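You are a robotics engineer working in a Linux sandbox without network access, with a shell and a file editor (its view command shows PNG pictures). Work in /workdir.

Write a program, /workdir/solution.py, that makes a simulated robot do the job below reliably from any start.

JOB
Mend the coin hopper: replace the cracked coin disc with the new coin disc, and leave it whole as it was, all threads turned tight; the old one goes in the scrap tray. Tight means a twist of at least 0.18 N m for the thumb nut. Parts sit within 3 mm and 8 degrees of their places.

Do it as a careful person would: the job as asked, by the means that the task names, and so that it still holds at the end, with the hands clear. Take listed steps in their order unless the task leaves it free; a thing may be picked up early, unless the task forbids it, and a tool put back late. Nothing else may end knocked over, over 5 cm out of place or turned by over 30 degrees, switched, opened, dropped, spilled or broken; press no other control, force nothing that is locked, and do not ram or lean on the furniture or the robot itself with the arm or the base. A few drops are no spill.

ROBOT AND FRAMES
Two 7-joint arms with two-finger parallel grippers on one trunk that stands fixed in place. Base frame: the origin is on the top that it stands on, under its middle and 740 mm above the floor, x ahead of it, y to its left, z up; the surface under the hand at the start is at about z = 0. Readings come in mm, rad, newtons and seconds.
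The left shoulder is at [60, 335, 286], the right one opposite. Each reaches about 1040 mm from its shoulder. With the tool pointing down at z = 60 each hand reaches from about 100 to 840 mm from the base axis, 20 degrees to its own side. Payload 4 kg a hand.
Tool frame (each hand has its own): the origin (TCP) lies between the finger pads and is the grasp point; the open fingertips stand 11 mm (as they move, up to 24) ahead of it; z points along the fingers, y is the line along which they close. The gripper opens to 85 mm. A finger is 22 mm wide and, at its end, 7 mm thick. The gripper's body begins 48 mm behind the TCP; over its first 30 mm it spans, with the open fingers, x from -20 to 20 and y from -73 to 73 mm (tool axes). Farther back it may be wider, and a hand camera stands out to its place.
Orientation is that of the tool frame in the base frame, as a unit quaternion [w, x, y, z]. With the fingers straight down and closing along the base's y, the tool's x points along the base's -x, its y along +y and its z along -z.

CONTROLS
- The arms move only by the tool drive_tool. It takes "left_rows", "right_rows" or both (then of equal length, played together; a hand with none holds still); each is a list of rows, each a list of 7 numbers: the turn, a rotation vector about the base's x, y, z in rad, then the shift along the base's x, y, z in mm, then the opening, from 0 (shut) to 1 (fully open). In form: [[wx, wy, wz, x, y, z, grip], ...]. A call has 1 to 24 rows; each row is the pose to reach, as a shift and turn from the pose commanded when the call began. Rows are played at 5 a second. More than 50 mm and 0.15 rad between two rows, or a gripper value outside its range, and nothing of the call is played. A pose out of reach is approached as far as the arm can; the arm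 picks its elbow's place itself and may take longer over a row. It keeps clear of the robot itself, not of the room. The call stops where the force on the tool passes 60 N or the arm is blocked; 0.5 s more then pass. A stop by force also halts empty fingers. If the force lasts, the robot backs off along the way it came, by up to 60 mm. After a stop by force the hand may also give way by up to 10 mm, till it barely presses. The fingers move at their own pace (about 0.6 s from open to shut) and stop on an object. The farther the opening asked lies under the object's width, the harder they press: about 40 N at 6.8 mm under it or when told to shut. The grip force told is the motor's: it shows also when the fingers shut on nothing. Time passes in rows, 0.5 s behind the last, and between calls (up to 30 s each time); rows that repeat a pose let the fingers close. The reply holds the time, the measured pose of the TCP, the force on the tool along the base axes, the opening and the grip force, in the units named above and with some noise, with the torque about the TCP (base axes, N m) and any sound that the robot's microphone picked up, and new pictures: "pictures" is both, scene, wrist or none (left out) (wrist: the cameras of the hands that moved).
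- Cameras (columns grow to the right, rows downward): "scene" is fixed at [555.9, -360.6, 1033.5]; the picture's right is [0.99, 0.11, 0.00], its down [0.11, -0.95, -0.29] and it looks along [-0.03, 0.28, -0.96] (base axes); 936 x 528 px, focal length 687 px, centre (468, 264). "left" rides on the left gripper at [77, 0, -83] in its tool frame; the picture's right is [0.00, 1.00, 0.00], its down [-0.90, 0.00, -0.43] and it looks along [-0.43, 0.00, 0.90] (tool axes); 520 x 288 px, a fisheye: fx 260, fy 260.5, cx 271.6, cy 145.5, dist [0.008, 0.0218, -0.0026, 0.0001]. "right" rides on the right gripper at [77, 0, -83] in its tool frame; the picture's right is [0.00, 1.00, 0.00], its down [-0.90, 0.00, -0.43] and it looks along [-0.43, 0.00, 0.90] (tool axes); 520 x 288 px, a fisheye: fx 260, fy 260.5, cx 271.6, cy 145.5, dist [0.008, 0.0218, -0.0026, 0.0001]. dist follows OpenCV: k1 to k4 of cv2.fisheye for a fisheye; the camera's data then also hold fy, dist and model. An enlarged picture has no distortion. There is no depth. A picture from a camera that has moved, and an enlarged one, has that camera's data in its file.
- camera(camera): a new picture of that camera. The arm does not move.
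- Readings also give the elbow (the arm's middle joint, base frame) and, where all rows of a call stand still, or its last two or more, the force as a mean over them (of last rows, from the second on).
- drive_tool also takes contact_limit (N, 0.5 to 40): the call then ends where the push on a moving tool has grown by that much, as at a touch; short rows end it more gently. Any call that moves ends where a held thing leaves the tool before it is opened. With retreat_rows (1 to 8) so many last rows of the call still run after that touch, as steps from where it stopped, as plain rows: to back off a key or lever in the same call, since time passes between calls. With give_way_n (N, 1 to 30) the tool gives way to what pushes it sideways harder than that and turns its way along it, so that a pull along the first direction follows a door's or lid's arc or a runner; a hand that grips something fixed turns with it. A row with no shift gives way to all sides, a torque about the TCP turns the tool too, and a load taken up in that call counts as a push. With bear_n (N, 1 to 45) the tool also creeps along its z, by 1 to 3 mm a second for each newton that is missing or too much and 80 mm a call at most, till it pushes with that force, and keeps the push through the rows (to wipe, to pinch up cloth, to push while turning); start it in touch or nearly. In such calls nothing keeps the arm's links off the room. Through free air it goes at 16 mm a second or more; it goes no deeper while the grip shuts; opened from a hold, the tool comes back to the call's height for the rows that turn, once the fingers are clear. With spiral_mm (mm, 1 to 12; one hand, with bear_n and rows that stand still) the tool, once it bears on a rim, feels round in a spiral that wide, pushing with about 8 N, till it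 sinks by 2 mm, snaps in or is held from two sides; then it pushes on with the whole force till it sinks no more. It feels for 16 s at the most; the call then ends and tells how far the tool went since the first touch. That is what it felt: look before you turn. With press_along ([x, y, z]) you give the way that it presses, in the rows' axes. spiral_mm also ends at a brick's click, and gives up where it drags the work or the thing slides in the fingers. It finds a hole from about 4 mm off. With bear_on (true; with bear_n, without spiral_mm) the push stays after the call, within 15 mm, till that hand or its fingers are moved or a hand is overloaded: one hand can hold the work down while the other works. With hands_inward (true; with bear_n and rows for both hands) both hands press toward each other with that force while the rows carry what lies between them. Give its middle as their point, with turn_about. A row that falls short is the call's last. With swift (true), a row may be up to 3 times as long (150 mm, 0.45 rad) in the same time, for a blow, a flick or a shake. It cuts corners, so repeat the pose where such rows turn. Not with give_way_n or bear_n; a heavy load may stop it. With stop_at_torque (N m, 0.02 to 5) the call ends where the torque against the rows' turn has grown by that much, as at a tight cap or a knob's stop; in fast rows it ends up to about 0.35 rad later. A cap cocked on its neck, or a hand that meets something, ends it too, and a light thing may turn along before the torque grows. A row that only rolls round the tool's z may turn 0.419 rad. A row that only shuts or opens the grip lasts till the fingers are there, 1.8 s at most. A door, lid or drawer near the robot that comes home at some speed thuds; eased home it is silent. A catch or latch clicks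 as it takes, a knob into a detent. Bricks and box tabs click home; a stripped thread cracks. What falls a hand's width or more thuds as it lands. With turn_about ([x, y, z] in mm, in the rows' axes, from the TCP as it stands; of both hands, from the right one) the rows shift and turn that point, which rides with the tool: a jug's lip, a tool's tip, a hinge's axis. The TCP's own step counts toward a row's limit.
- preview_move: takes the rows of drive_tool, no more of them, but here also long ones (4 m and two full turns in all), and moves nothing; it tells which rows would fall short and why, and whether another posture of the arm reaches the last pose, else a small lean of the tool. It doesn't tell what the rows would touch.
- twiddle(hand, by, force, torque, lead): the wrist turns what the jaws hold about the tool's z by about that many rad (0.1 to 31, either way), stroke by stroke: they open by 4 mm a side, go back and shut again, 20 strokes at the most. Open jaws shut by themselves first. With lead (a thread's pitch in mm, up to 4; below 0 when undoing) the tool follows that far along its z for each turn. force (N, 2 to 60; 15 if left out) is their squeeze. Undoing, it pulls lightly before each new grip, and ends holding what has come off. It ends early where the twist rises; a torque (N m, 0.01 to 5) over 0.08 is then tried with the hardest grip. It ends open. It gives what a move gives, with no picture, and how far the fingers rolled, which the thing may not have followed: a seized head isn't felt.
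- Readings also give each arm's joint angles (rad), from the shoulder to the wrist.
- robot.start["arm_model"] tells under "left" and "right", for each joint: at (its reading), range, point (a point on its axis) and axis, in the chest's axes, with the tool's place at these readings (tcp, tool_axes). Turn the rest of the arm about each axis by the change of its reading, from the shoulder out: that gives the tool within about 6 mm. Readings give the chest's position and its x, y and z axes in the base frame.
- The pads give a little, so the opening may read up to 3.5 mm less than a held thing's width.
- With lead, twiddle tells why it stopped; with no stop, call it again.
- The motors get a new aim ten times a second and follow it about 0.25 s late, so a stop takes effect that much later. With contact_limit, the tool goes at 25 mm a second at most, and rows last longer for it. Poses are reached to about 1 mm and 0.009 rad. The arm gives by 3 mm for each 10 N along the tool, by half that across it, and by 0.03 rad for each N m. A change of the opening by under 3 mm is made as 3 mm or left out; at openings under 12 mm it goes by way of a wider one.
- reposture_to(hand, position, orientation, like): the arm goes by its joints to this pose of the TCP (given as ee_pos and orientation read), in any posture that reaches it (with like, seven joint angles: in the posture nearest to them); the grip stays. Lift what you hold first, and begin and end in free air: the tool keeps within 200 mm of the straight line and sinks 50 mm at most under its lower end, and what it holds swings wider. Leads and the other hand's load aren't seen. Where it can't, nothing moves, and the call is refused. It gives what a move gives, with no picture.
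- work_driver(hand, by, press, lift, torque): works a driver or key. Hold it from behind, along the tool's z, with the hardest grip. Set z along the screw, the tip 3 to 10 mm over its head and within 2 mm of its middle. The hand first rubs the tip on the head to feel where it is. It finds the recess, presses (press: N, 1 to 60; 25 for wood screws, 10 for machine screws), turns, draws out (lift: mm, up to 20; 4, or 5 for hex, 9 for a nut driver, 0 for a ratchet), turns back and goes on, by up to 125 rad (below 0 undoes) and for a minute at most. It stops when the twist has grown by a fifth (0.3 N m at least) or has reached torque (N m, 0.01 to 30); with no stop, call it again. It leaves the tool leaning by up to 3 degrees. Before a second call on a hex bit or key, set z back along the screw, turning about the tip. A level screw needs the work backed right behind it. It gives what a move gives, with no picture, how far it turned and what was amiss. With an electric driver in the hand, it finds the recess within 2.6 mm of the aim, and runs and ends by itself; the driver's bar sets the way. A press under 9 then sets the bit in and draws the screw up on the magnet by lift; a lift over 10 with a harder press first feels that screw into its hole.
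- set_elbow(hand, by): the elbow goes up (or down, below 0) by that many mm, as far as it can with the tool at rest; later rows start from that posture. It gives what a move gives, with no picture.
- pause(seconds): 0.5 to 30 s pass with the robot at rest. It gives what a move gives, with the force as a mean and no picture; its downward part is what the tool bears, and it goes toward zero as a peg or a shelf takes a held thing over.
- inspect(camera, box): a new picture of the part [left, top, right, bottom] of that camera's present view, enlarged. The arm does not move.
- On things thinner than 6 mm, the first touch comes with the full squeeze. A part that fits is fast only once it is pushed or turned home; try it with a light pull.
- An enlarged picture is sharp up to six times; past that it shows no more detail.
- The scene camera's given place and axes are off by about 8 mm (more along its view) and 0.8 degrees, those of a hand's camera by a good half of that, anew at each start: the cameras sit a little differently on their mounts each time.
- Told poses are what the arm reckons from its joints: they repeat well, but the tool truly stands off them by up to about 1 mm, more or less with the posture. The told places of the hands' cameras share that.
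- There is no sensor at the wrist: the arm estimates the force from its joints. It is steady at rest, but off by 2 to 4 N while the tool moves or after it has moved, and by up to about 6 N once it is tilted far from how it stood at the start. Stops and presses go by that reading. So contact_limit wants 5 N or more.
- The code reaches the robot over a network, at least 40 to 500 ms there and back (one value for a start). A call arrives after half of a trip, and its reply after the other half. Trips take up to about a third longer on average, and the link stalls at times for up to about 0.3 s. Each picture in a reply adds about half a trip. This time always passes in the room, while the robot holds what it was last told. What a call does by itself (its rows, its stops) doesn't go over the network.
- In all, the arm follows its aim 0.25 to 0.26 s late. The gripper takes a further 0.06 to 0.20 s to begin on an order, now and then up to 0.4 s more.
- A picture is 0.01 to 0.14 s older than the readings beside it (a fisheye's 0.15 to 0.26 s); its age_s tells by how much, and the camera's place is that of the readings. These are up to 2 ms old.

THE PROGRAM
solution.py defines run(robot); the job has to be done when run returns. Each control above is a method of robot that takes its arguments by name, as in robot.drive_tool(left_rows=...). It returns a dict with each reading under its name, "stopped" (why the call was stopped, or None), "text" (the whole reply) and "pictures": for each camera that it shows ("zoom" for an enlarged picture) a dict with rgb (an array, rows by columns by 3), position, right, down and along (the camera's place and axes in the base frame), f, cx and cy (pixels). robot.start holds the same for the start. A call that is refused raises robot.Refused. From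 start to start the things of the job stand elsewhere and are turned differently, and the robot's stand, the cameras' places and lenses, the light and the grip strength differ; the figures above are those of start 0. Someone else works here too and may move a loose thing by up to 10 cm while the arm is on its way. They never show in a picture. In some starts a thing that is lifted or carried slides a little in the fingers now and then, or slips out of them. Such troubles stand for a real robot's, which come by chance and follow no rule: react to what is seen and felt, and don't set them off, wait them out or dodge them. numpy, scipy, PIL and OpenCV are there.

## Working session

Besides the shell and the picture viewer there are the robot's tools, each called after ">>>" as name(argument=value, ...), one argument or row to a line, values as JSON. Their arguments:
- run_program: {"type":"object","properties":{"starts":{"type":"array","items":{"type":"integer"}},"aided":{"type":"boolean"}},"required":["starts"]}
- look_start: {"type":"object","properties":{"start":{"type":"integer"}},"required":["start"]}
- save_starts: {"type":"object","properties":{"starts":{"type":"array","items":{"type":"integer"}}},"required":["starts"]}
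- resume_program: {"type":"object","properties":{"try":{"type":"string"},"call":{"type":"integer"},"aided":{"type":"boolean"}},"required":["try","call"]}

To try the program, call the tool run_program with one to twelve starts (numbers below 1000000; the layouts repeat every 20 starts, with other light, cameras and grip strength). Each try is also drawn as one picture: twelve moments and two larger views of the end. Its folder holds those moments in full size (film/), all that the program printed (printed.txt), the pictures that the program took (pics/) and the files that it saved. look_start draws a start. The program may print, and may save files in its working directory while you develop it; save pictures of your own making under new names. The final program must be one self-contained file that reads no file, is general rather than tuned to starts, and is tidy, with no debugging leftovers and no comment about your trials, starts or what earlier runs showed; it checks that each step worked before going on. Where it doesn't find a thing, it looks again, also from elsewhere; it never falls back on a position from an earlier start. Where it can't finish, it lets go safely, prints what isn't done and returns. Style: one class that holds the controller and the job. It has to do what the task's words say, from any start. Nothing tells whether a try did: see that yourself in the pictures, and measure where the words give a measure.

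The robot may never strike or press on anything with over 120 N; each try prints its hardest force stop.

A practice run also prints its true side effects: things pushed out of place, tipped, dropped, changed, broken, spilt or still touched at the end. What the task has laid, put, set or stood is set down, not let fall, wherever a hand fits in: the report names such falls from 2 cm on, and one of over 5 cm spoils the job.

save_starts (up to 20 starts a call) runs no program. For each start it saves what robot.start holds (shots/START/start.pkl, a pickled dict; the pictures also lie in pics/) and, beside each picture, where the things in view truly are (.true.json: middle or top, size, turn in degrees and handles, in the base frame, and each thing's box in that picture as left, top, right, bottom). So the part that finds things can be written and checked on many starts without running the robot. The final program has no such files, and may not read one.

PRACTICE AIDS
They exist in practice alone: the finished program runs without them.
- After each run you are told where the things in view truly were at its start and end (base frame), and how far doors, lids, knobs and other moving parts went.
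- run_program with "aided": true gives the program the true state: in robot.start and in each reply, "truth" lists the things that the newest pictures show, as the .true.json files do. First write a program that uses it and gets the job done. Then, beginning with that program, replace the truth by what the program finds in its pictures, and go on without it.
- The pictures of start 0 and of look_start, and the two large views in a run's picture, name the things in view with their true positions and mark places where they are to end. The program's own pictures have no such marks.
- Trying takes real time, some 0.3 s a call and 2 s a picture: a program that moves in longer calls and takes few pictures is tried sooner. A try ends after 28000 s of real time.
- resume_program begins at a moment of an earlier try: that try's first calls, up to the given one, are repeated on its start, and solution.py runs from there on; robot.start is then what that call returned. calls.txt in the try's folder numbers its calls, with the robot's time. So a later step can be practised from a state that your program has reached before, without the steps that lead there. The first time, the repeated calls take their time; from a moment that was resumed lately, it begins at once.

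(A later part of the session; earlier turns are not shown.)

View /workdir/m0.png

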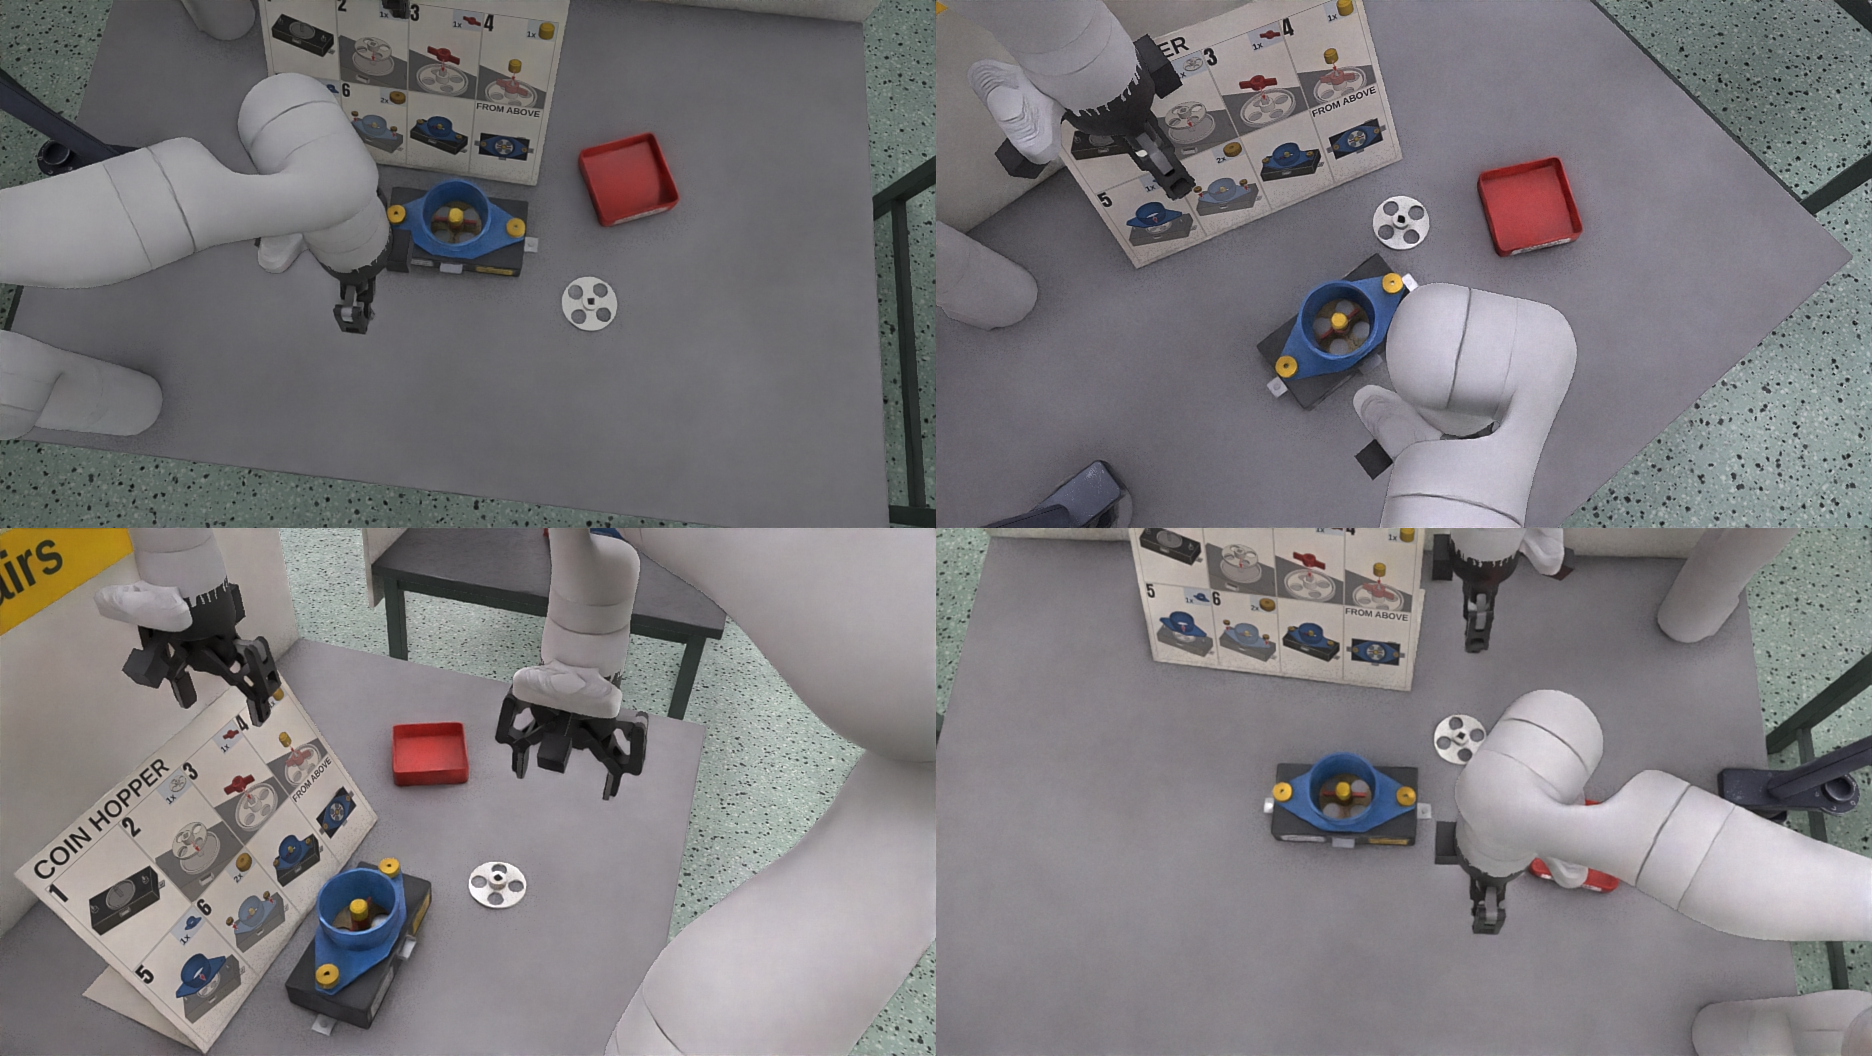

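View /workdir/m4.png

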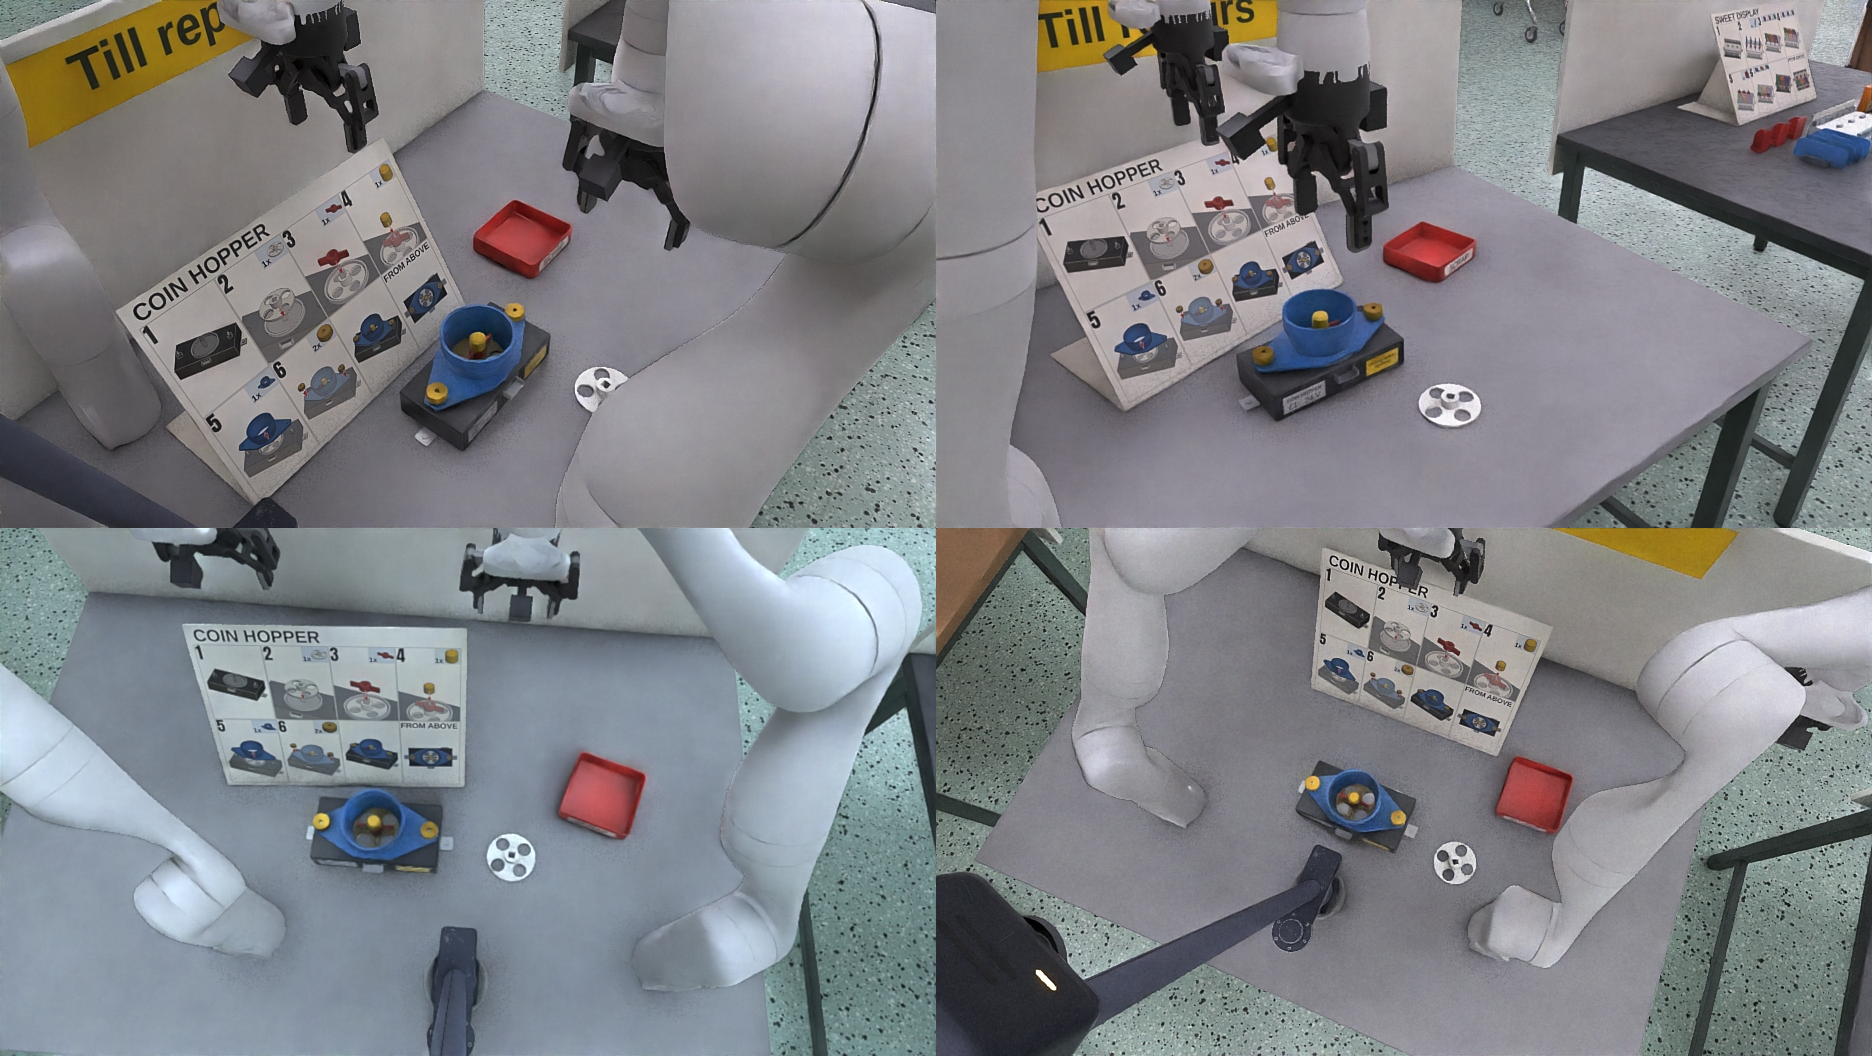

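View /workdir/m8.png

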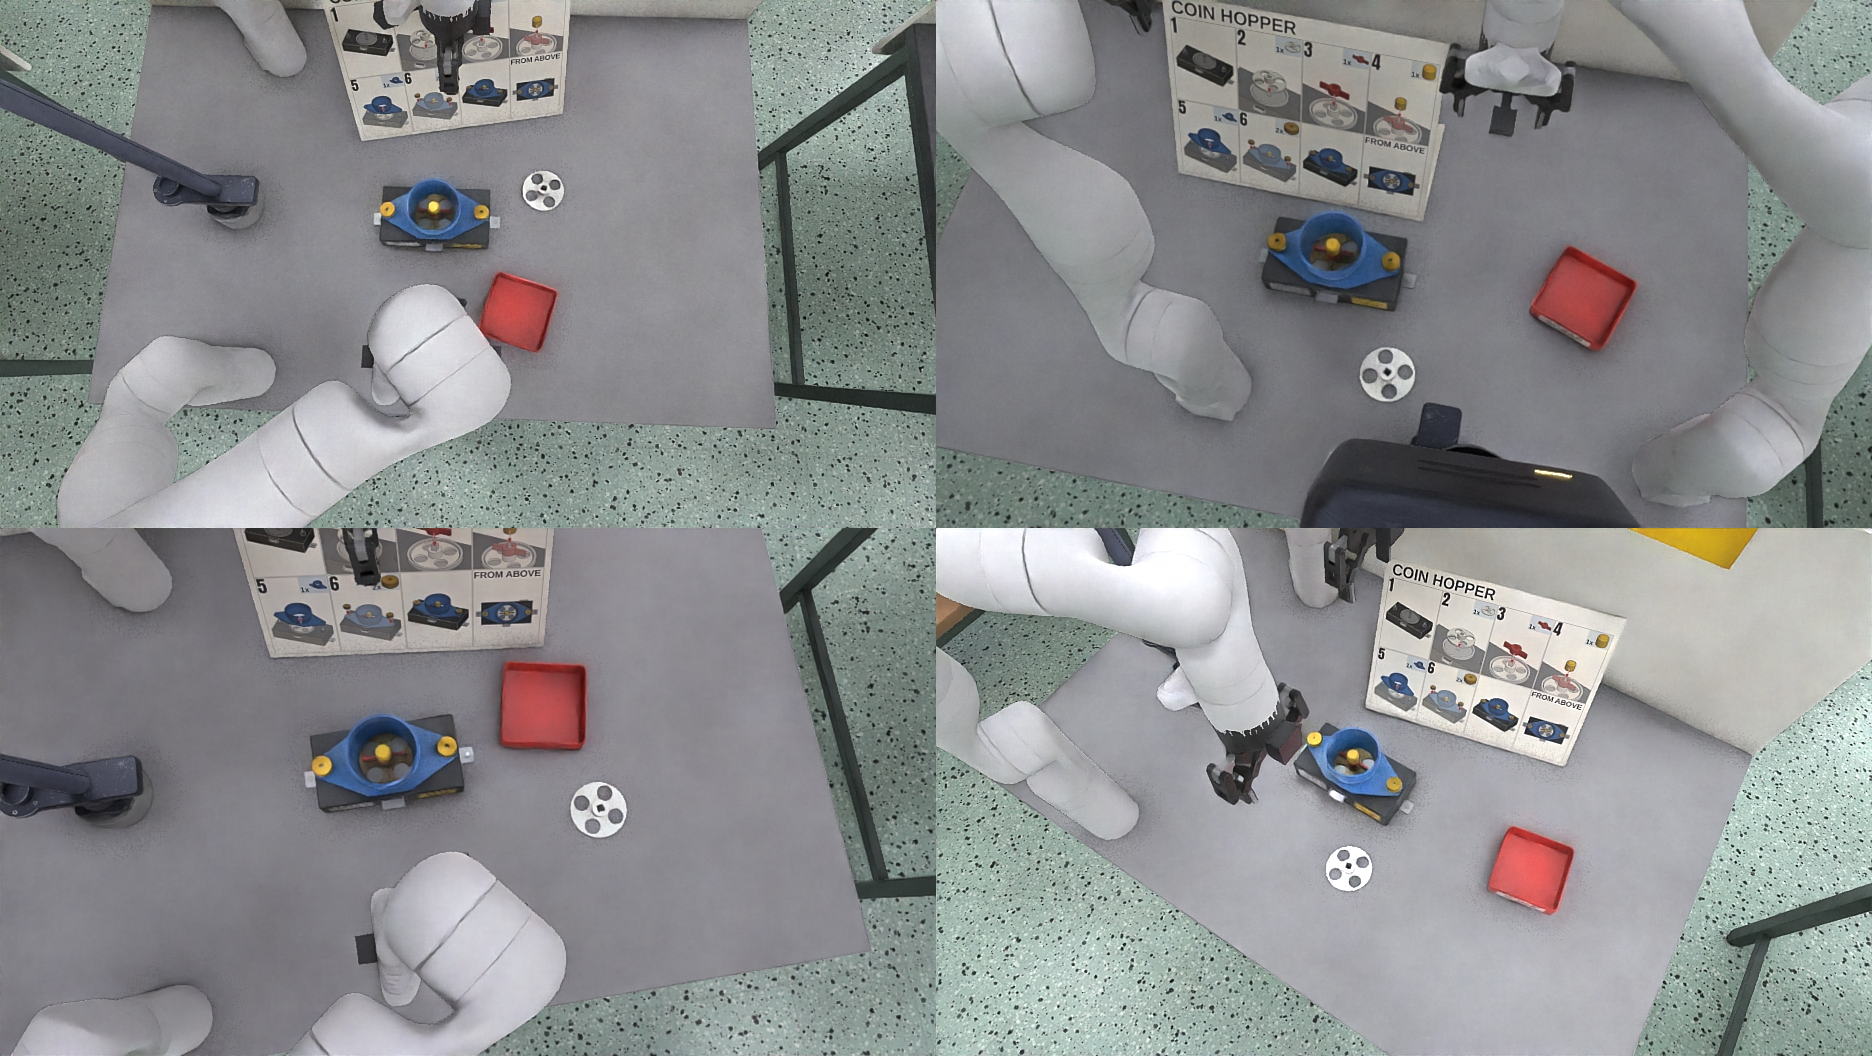

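View /workdir/m12.png

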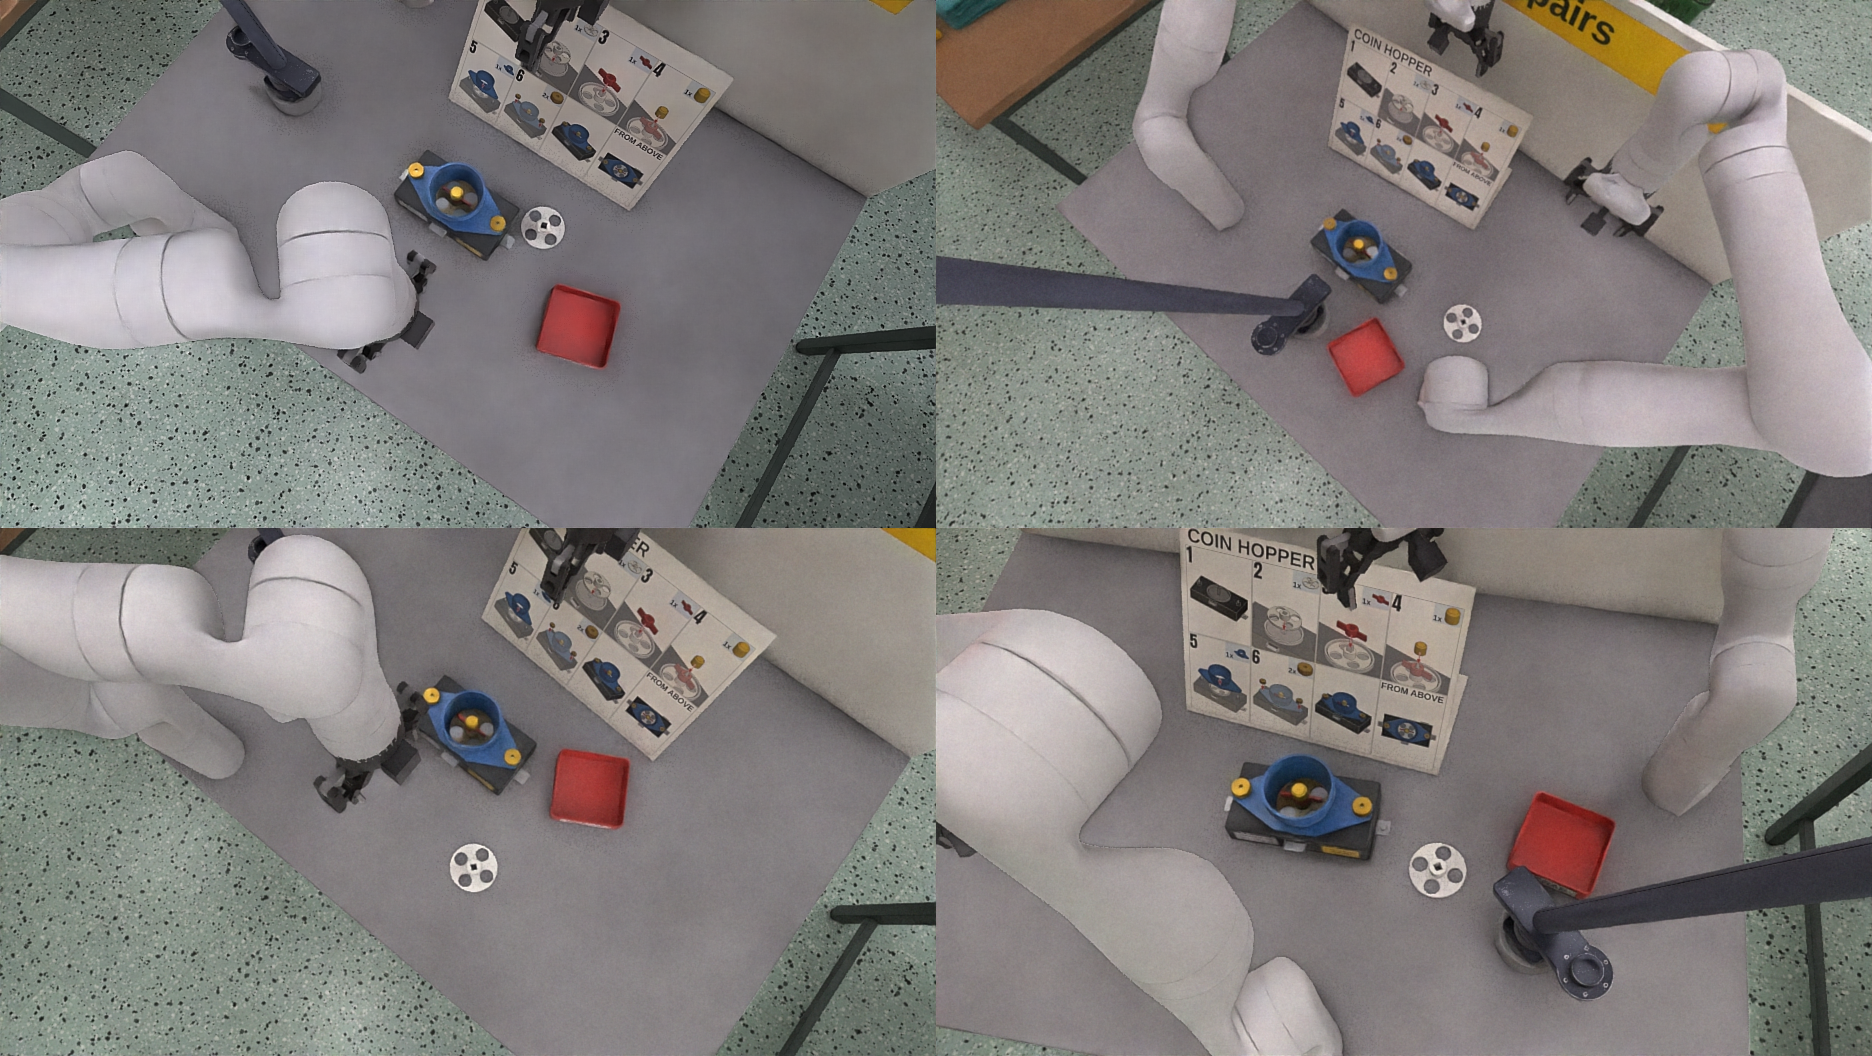

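View /workdir/m16.png

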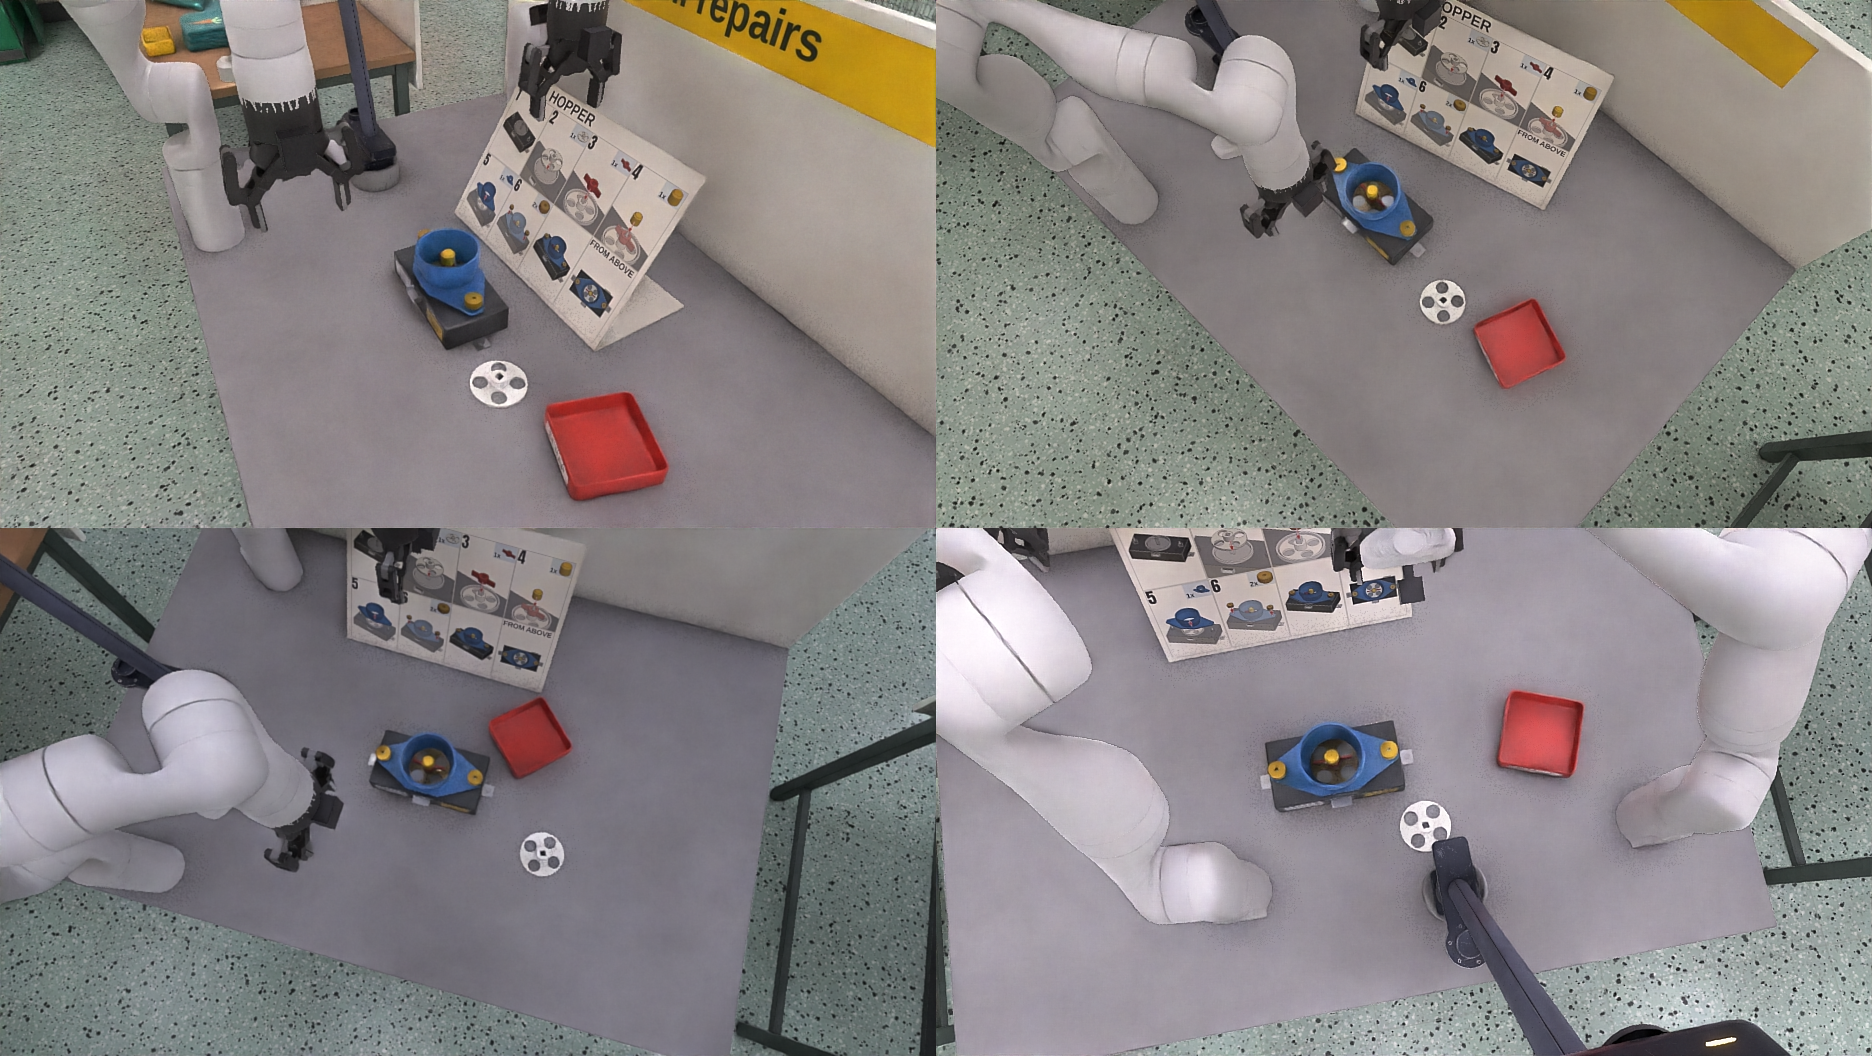

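```bash
cd /workdir; cat > solution.py <<'E'
import numpy as np, cv2
def run(robot):
    print(robot.start.keys())
    print(robot.start.get('truth'))
    for box in ([180,90,330,180],[320,90,470,200],[200,180,350,270],[340,180,480,270],[300,250,460,350],[470,295,560,365]):
        r=robot.inspect(camera='scene',box=box)
        z=r['pictures']['zoom']
        print({k:(v if k!='rgb' else v.shape) for k,v in z.items()})
    print(r['text'])
E
```

```text
(no output)
```

>>> run_program(
  starts=[6],
  aided=true,
)

```text
start 6: the program ran to its end; ended at 1 s after 6 calls; force stops 0; side effects: none; picture: runs/002_start6/film.png
truly, at the start (base frame, mm): coin disc middle [214.0, -79.0, 10.0], turned 80.0 degrees; stirrer middle [230.0, 150.0, 72.0], turned -90.0 degrees; hopper bowl middle [230.0, 150.0, 81.0], turned -90.0 degrees; spindle cap middle [230.0, 150.0, 89.0], turned -90.0 degrees; thumb nut middle [230.0, 238.0, 67.0], turned -90.0 degrees; thumb nut middle [230.0, 62.0, 67.0], turned -90.0 degrees; cracked coin disc middle [230.0, 150.0, 56.0], turned -90.0 degrees; scrap top [335.0, -233.0, 4.0], turned -107.0 degrees; coin hopper leaflet middle [417.0, 228.0, 133.0], turned -86.0 degrees; scrap tray middle [335.0, -233.0, 18.0], turned -107.0 degrees
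truly, at the end (base frame, mm): coin disc middle [214.0, -79.0, 10.0], turned 80.0 degrees; stirrer middle [230.0, 150.0, 72.0], turned -90.0 degrees; hopper bowl middle [230.0, 150.0, 81.0], turned -90.0 degrees; spindle cap middle [230.0, 150.0, 89.0], turned -90.0 degrees; thumb nut middle [230.0, 238.0, 67.0], turned -90.0 degrees; thumb nut middle [230.0, 62.0, 67.0], turned -90.0 degrees; cracked coin disc middle [230.0, 150.0, 56.0], turned -90.0 degrees; scrap top [335.0, -233.0, 4.0], turned -107.0 degrees; coin hopper leaflet middle [417.0, 228.0, 133.0], turned -86.0 degrees; scrap tray middle [335.0, -233.0, 18.0], turned -107.0 degrees
p', 'centre': [230.0, 150.0, 89.0], 'size': [22.0, 22.0, 19.0], 'yaw': -90.0, 'tilt': 0, 'foot_top_z': [80.0, 99.0]}, {'name': 'thumb nut', 'centre': [230.0, 238.0, 67.0], 'size': [28.0, 27.0, 17.0], 'yaw': -90.0, 'tilt': 0, 'foot_top_z': [58.0, 75.0]}, {'name': 'thumb nut', 'centre': [230.0, 62.0, 67.0], 'size': [28.0, 27.0, 17.0], 'yaw': -90.0, 'tilt': 0, 'foot_top_z': [58.0, 75.0]}, {'name': 'cracked coin disc', 'centre': [230.0, 150.0, 56.0], 'size': [83.0, 83.0, 19.0], 'yaw': -90.0, 'tilt': 0, 'foot_top_z': [46.0, 65.0]}, {'name': 'scrap', 'top': [335.0, -233.0, 4.0], 'size': [119.0, 119.0], 'yaw': -107.0}, {'name': 'coin hopper leaflet', 'centre': [417.0, 228.0, 133.0], 'size': [420.0, 193.0, 265.0], 'yaw': -86.0, 'tilt': 0, 'foot_top_z': [0.0, 265.0]}, {'name': 'scrap tray', 'centre': [335.0, -233.0, 18.0], 'size': [125.0, 125.0, 35.0], 'yaw': -107.0, 'tilt': 0, 'foot_top_z': [0.0, 35.0]}]
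{'position': array([ -70.2,    9.4, 1031.7]), 'right': array([ 0.0832, -0.9965,  0.    ]), 'down': array([-0.9299, -0.0776, -0.3596]), 'along': array([ 0.3583,  0.0299, -0.9331]), 'f': 3619.7, 'cx': 1717.6, 'cy': 1020.8, 'age_s': 0.02, 'rgb': (528, 936, 3)}
{'position': array([ -70.2,    9.4, 1031.7]), 'right': array([ 0.0832, -0.9965,  0.    ]), 'down': array([-0.9299, -0.0776, -0.3596]), 'along': array([ 0.3583,  0.0299, -0.9331]), 'f': 2961.6, 'cx': 818.4, 'cy': 835.2, 'age_s': 0.017, 'rgb': (528, 936, 3)}
{'position': array([ -70.2,    9.4, 1031.7]), 'right': array([ 0.0832, -0.9965,  0.    ]), 'down': array([-0.9299, -0.0776, -0.3596]), 'along': array([ 0.3583,  0.0299, -0.9331]), 'f': 3619.7, 'cx': 1600.3, 'cy': 492.8, 'age_s': 0.037, 'rgb': (528, 936, 3)}
{'position': array([ -70.2,    9.4, 1031.7]), 'right': array([ 0.0832, -0.9965,  0.    ]), 'down': array([-0.9299, -0.0776, -0.3596]), 'along': array([ 0.3583,  0.0299, -0.9331]), 'f': 3619.7, 'cx': 808.3, 'cy': 492.8, 'age_s': 0.024, 'rgb': (528, 936, 3)}
{'position': array([ -70.2,    9.4, 1031.7]), 'right': array([ 0.0832, -0.9965,  0.    ]), 'down': array([-0.9299, -0.0776, -0.3596]), 'along': array([ 0.3583,  0.0299, -0.9331]), 'f': 3257.7, 'cx': 932.6, 'cy': 73.9, 'age_s': 0.045, 'rgb': (528, 936, 3)}
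{'position': array([ -70.2,    9.4, 1031.7]), 'right': array([ 0.0832, -0.9965,  0.    ]), 'down': array([-0.9299, -0.0776, -0.3596]), 'along': array([ 0.3583,  0.0299, -0.9331]), 'f': 4653.9, 'cx': 113.5, 'cy': -233.8, 'age_s': 0.042, 'rgb': (528, 936, 3)}
7.54 times; it has an f, cx and cy of its own
```

```bash
cd /workdir; ls -R runs/002_start6; cat runs/002_start6/calls.txt; python3 -c "
import cv2,numpy as np,glob
f=sorted(glob.glob('runs/002_start6/pics/*zoom*.png'));print(f)
i=[cv2.imread(x) for x in f]
cv2.imwrite('v.png',np.vstack([np.hstack(i[0:2]),np.hstack(i[2:4]),np.hstack(i[4:6])]))"
```

```text
runs/002_start6:
calls.txt
film
film.png
pics
printed.txt
solution.py

runs/002_start6/film:
00_0s.png
01_0s.png
02_0s.png
03_0s.png
04_0s.png
05_0s.png
06_1s.png
07_1s.png
08_1s.png
09_1s.png
10_1s.png
11_1s.png

runs/002_start6/pics:
000_left.json
000_left.png
000_right.json
000_right.png
000_scene.json
000_scene.png
001_zoom.json
001_zoom.png
002_zoom.json
002_zoom.png
003_zoom.json
003_zoom.png
004_zoom.json
004_zoom.png
005_zoom.json
005_zoom.png
006_zoom.json
006_zoom.png
1 0.1 s inspect
2 0.3 s inspect
3 0.6 s inspect
4 0.8 s inspect
5 1.0 s inspect
6 1.2 s inspect
['runs/002_start6/pics/001_zoom.png', 'runs/002_start6/pics/002_zoom.png', 'runs/002_start6/pics/003_zoom.png', 'runs/002_start6/pics/004_zoom.png', 'runs/002_start6/pics/005_zoom.png', 'runs/002_start6/pics/006_zoom.png']
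```

View /workdir/v.png

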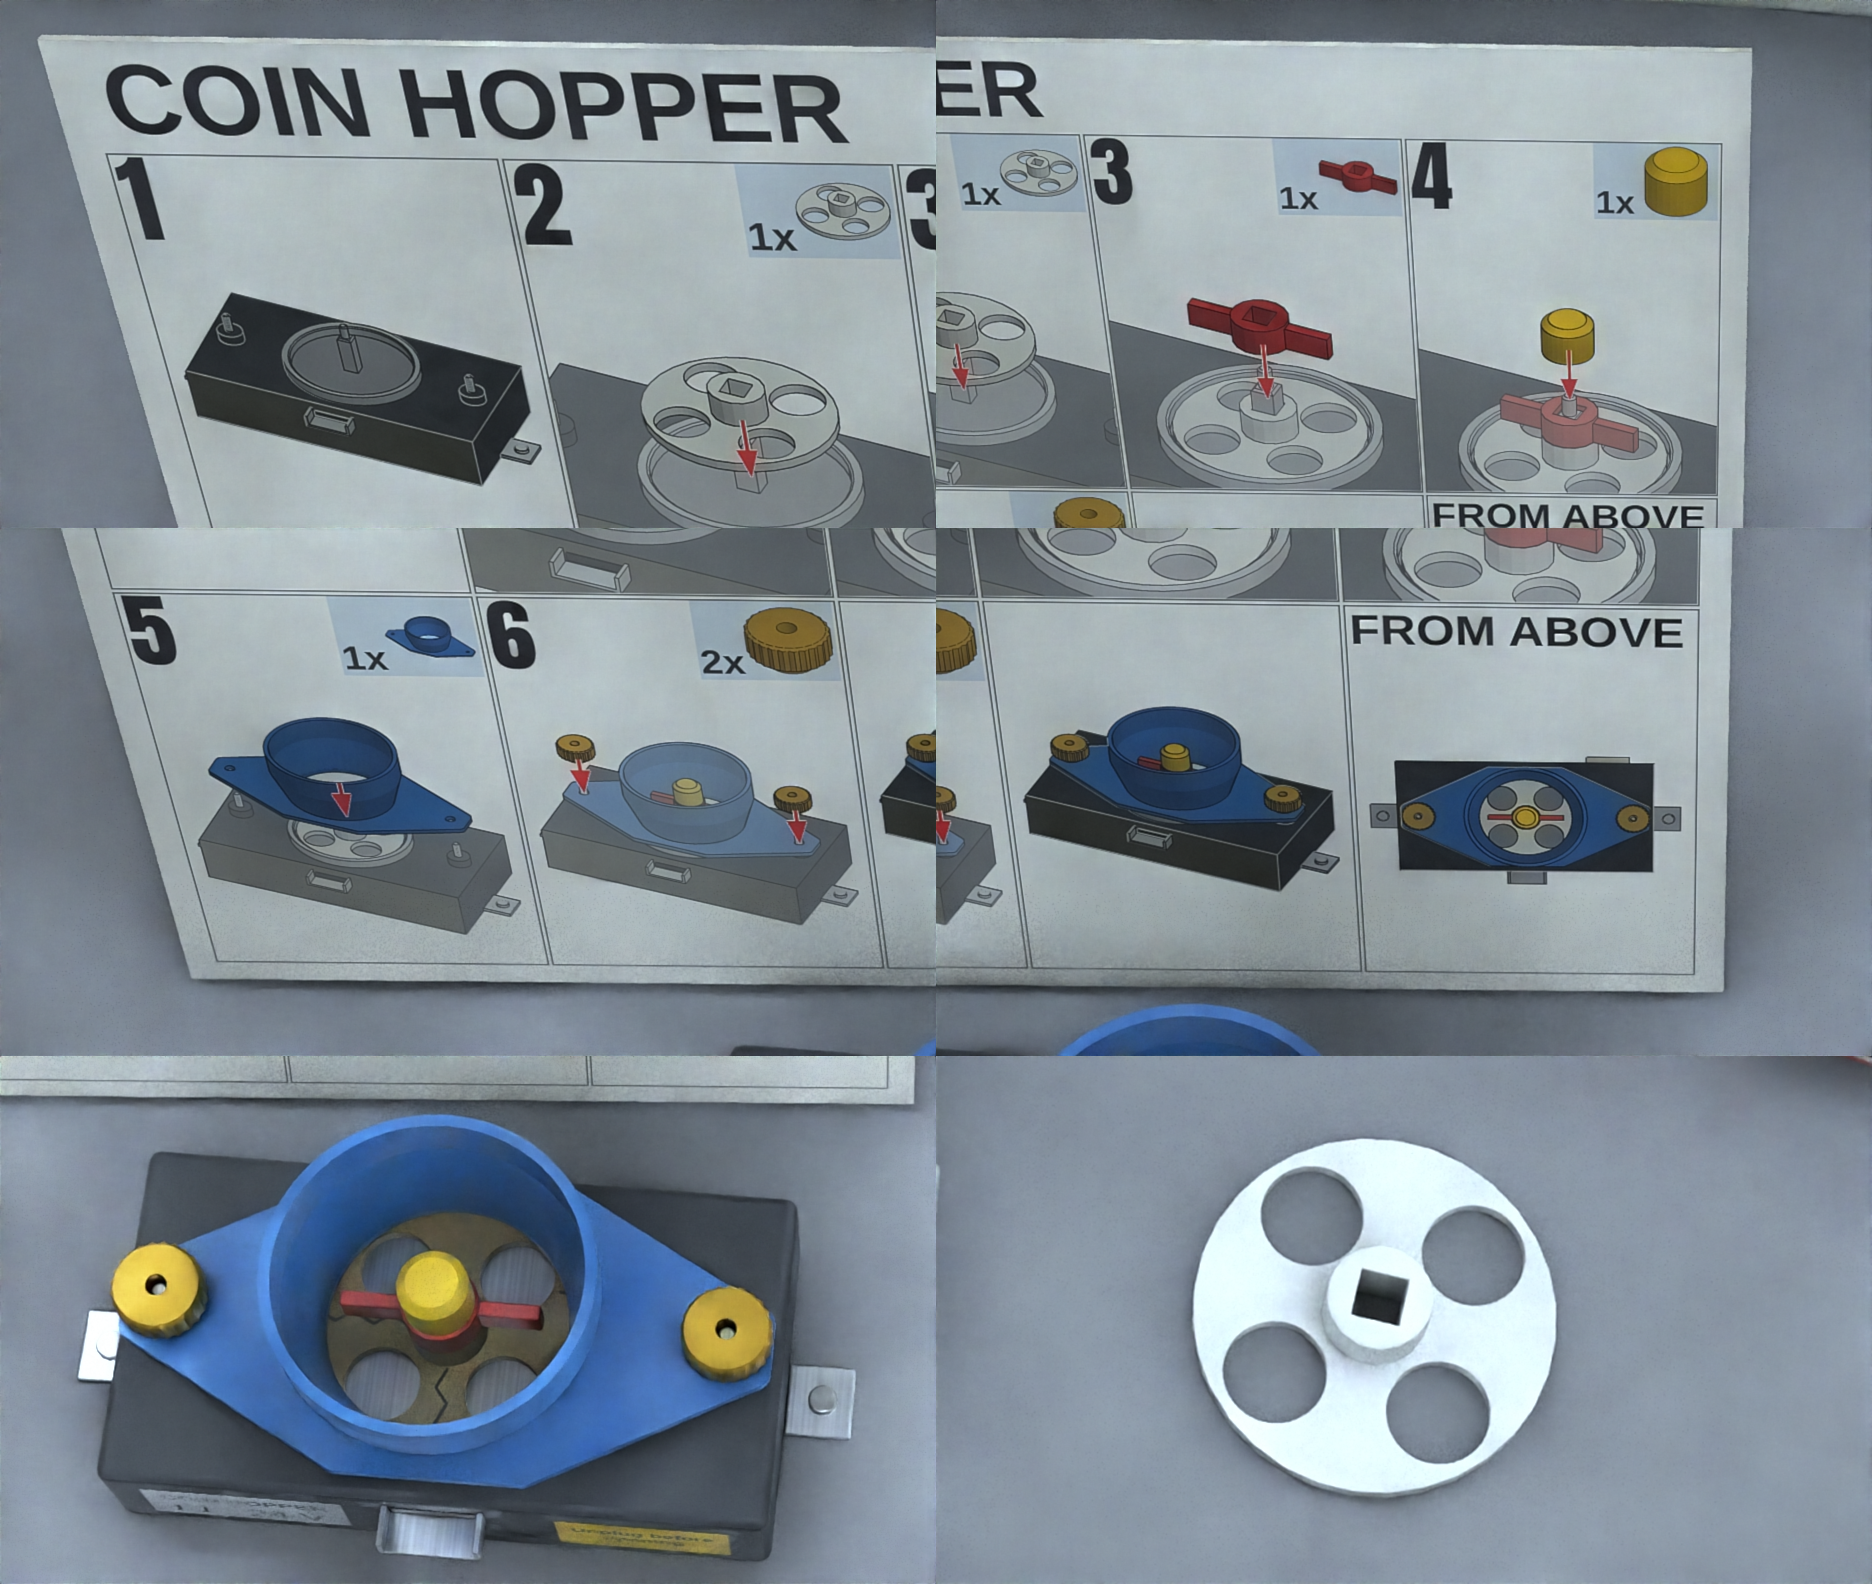

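```bash
cd /workdir; mkdir -p dev; cat > dev/xlib.py <<'E'
import numpy as np, cv2, math, json
from scipy.spatial.transform import Rotation as Rot
np.set_printoptions(precision=2,suppress=True,linewidth=200)
def down(yaw):
    c,s=math.cos(yaw),math.sin(yaw)
    return np.array([[-c,-s,0],[-s,c,0],[0,0,-1.]])
class X:
    def __init__(s,robot,hand='right'):
        s.robot=robot; s.r=robot.start; s.h=hand
        s.g=min(1,s.r[hand+'_grip_width']/85)
        s.truth={}
        s.note(s.r)
    def note(s,r):
        if s.h+'_ee_pos' in r: s.r=r
        if r.get('truth'):
            s.truth=r['truth']
        return r
    @property
    def p(s): return np.array(s.r[s.h+'_ee_pos'],float)
    @property
    def R(s):
        q=s.r[s.h+'_orientation']; return Rot.from_quat([q[1],q[2],q[3],q[0]]).as_matrix()
    @property
    def yaw(s): return math.atan2(-s.R[1,0],-s.R[0,0])
    def show(s,tag=''):
        r=s.r;h=s.h
        print(tag,'t',r['t'],'p',s.p,'yaw %.3f'%s.yaw,'F',r[h+'_wrist_force'],'T',r[h+'_torque'],'w',r[h+'_grip_width'],'gf',r[h+'_grasp_force'],'q7',r[h+'_joint angles'][6],'stop',r['stopped'])
        ex=[l for l in r['text'].split('\n') if not l.startswith(('left_','right_','chest','t:'))]
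        if ex: print('      ',ex)
    def drive(s,rows,**k):
        return s.note(s.robot.drive_tool(**{s.h+'_rows':[list(map(float,x)) for x in rows]},**k))
    def go(s,p=None,dyaw=0,g=None,step=45,R=None,hold=0,**k):
        if g is not None: s.g=g/85
        d=np.zeros(3) if p is None else np.array(p,float)-s.p
        w=np.array([0,0,dyaw]) if R is None else Rot.from_matrix(R@s.R.T).as_rotvec()
        n=max(1,int(math.ceil(max(np.linalg.norm(d)/step,np.linalg.norm(w)/0.14))))
        i=0
        while i<n:
            m=min(24-hold,n-i)
            rows=[[*(w*(j+1)/n),*(d*(j+1)/n),s.g] for j in range(m)]
            i+=m
            if i==n: rows+=[rows[-1]]*hold
            r=s.drive(rows,**k)
            if r['stopped']: break
        return r
    def rel(s,d,**k): return s.go(s.p+np.array(d),**k)
    def grip(s,w):
        s.g=w/85; return s.drive([[0,0,0,0,0,0,s.g]])
    def cam(s,c=None): return s.note(s.robot.camera(camera=c or s.h))
    def zoom(s,box,c=None): return s.note(s.robot.inspect(camera=c or s.h,box=[int(b) for b in box]))
    def tw(s,**k): return s.note(s.robot.twiddle(hand=s.h,**k))
    def tr(s,*names):
        for t in s.truth:
            if not names or any(n in t['name'] for n in names): print('     T',t['name'],t.get('centre'),t.get('yaw'),t.get('tilt'),t.get('foot_top_z'))
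E
cat > dev/x.sh <<'E'
#!/bin/bash
cat /workdir/dev/xlib.py - > /workdir/solution.py
E
chmod +x dev/x.sh
cat > dev/mont.py <<'E'
import sys,glob,cv2,numpy as np
cols=int(sys.argv[1]); H=int(sys.argv[2]); fs=sys.argv[3:]
ims=[]
for f in fs:
    i=cv2.imread(f); s=H/i.shape[0]; i=cv2.resize(i,None,fx=s,fy=s,interpolation=cv2.INTER_AREA if s<1 else cv2.INTER_CUBIC)
    cv2.putText(i,f.split('/')[-1][:-4],(4,14),0,0.5,(0,0,255),1); ims.append(i)
W=max(i.shape[1] for i in ims)
rows=(len(ims)+cols-1)//cols
o=np.zeros((rows*H,cols*W,3),np.uint8)
for k,i in enumerate(ims): o[k//cols*H:k//cols*H+i.shape[0],k%cols*W:k%cols*W+i.shape[1]]=i[:H]
cv2.imwrite('/workdir/v.png',o)
E
dev/x.sh <<'E'
def run(robot):
    x=X(robot)
    x.show()
    x.go([412,-20,200]); x.show('over')
    r=x.cam(); print(r.keys()); print({k:v for k,v in r['pictures']['right'].items() if k!='rgb'})
    r=x.zoom([200,100,360,200]); print({k:(v if k!='rgb' else v.shape) for k,v in r['pictures']['zoom'].items()})
    x.go([412,-20,125],g=40); x.show('low')
    x.cam(); x.zoom([200,100,360,200])
    x.go([412,-20,86],step=15,contact_limit=8); x.show('down')
    x.cam(); x.zoom([200,130,360,230])
    print(robot.preview_move(right_rows=[[0,0,1.5,0,0,0,1]])['text'])
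    r=x.tw(by=3.14,force=30,lead=-1); x.show('tw'); x.cam(); x.tr('nut')
E
```

```text
(no output)
```

>>> run_program(
  starts=[0],
  aided=true,
)

```text
start 0: the program ran to its end; ended at 23 s after 12 calls; force stops 0; side effects: none; picture: runs/003_start0/film.png
truly, at the start (base frame, mm): coin disc middle [713.0, -104.0, 10.0], turned 101.0 degrees; stirrer middle [500.0, -20.0, 72.0], turned 0.0 degrees; hopper bowl middle [500.0, -20.0, 81.0], turned 0.0 degrees; spindle cap middle [500.0, -20.0, 89.0], turned 0.0 degrees; thumb nut middle [412.0, -20.0, 67.0], turned 0.0 degrees; thumb nut middle [588.0, -20.0, 67.0], turned 0.0 degrees; cracked coin disc middle [500.0, -20.0, 56.0], turned 0.0 degrees; scrap top [757.0, 100.0, 4.0], turned 23.0 degrees; coin hopper leaflet middle [409.0, 181.0, 133.0], turned -2.0 degrees
truly, at the end (base frame, mm): coin disc middle [713.0, -104.0, 10.0], turned 101.0 degrees; stirrer middle [500.0, -20.0, 72.0], turned 0.0 degrees; hopper bowl middle [500.0, -20.0, 81.0], turned 0.0 degrees; spindle cap middle [500.0, -20.0, 89.0], turned 0.0 degrees; thumb nut middle [412.0, -20.0, 67.0], turned -32.0 degrees; thumb nut middle [588.0, -20.0, 67.0], turned 0.0 degrees; cracked coin disc middle [500.0, -20.0, 56.0], turned 0.0 degrees; scrap top [757.0, 100.0, 4.0], turned 23.0 degrees; coin hopper leaflet middle [409.0, 181.0, 133.0], turned -2.0 degrees; scrap tray middle [757.0, 100.0, 18.0], turned 23.0 degrees
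 t 0.0 p [ 427.  -170.7  285.2] yaw -0.000 F [0.0, 0.0, 0.0] T [0.01, -0.01, 0.01] w 85.2 gf 0.0 q7 2.475 stop None
over t 1.4 p [412.3 -19.4 199.2] yaw -0.002 F [0.6, 0.3, -0.6] T [0.09, 0.03, 0.04] w 85.2 gf 0.0 q7 2.053 stop None
       ["right joints allow a turn about the tool's z of: [6.283, -1.571]"]
dict_keys(['stopped', 'text', 'taken', 'truth', 'pictures'])
{'position': array([334.4, -18.4, 282.1]), 'right': array([ 0.,  1., -0.]), 'down': array([0.9 , 0.  , 0.43]), 'along': array([ 0.43, -0.  , -0.9 ]), 'f': 260.0, 'cx': 271.6, 'cy': 145.5, 'fy': 260.5, 'dist': array([ 0.01,  0.02, -0.  ,  0.  ]), 'model': 'fisheye', 'age_s': 0.186}
{'position': array([334.5, -19.2, 282.3]), 'right': array([ 0.,  1., -0.]), 'down': array([ 0.9 , -0.  ,  0.43]), 'along': array([ 0.43, -0.  , -0.9 ]), 'f': 805.8, 'cx': 230.7, 'cy': 244.7, 'age_s': 0.192, 'rgb': (520, 520, 3)}
low t 3.4 p [411.2 -20.5 125.6] yaw -0.002 F [0.0, -1.7, -0.9] T [0.23, -0.1, 0.08] w 39.6 gf 0.1 q7 1.986 stop None
       ["right joints allow a turn about the tool's z of: [6.283, -1.571]"]
down t 6.1 p [412.3 -20.4  86.1] yaw -0.002 F [-0.1, 0.3, -1.4] T [-0.15, -0.03, 0.2] w 39.6 gf 0.1 q7 1.946 stop None
       ["right joints allow a turn about the tool's z of: [6.283, -1.571]"]
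every row is in reach
tw t 23.1 p [436.5 -18.9  92. ] yaw 3.140 F [-0.5, -0.3, -1.2] T [-0.06, -0.09, 0.13] w 0.0 gf 24.1 q7 -0.565 stop the grip shut on nothing
       ['fingers rolled: 3.142', 'strokes: 3', 'stopped: the grip shut on nothing']
     T thumb nut [412.0, -20.0, 67.0] -32.0 0 [58.0, 75.0]
     T thumb nut [588.0, -20.0, 67.0] 0.0 0 [58.0, 75.0]
```

```bash
cd /workdir; ls runs/003_start0/pics; python3 dev/mont.py 3 520 runs/003_start0/pics/00[1-9]*.png
```

```text
000_left.json
000_left.png
000_right.json
000_right.png
000_scene.json
000_scene.png
002_right.json
002_right.png
003_zoom.json
003_zoom.png
005_right.json
005_right.png
006_zoom.json
006_zoom.png
009_right.json
009_right.png
010_zoom.json
010_zoom.png
014_right.json
014_right.png
```

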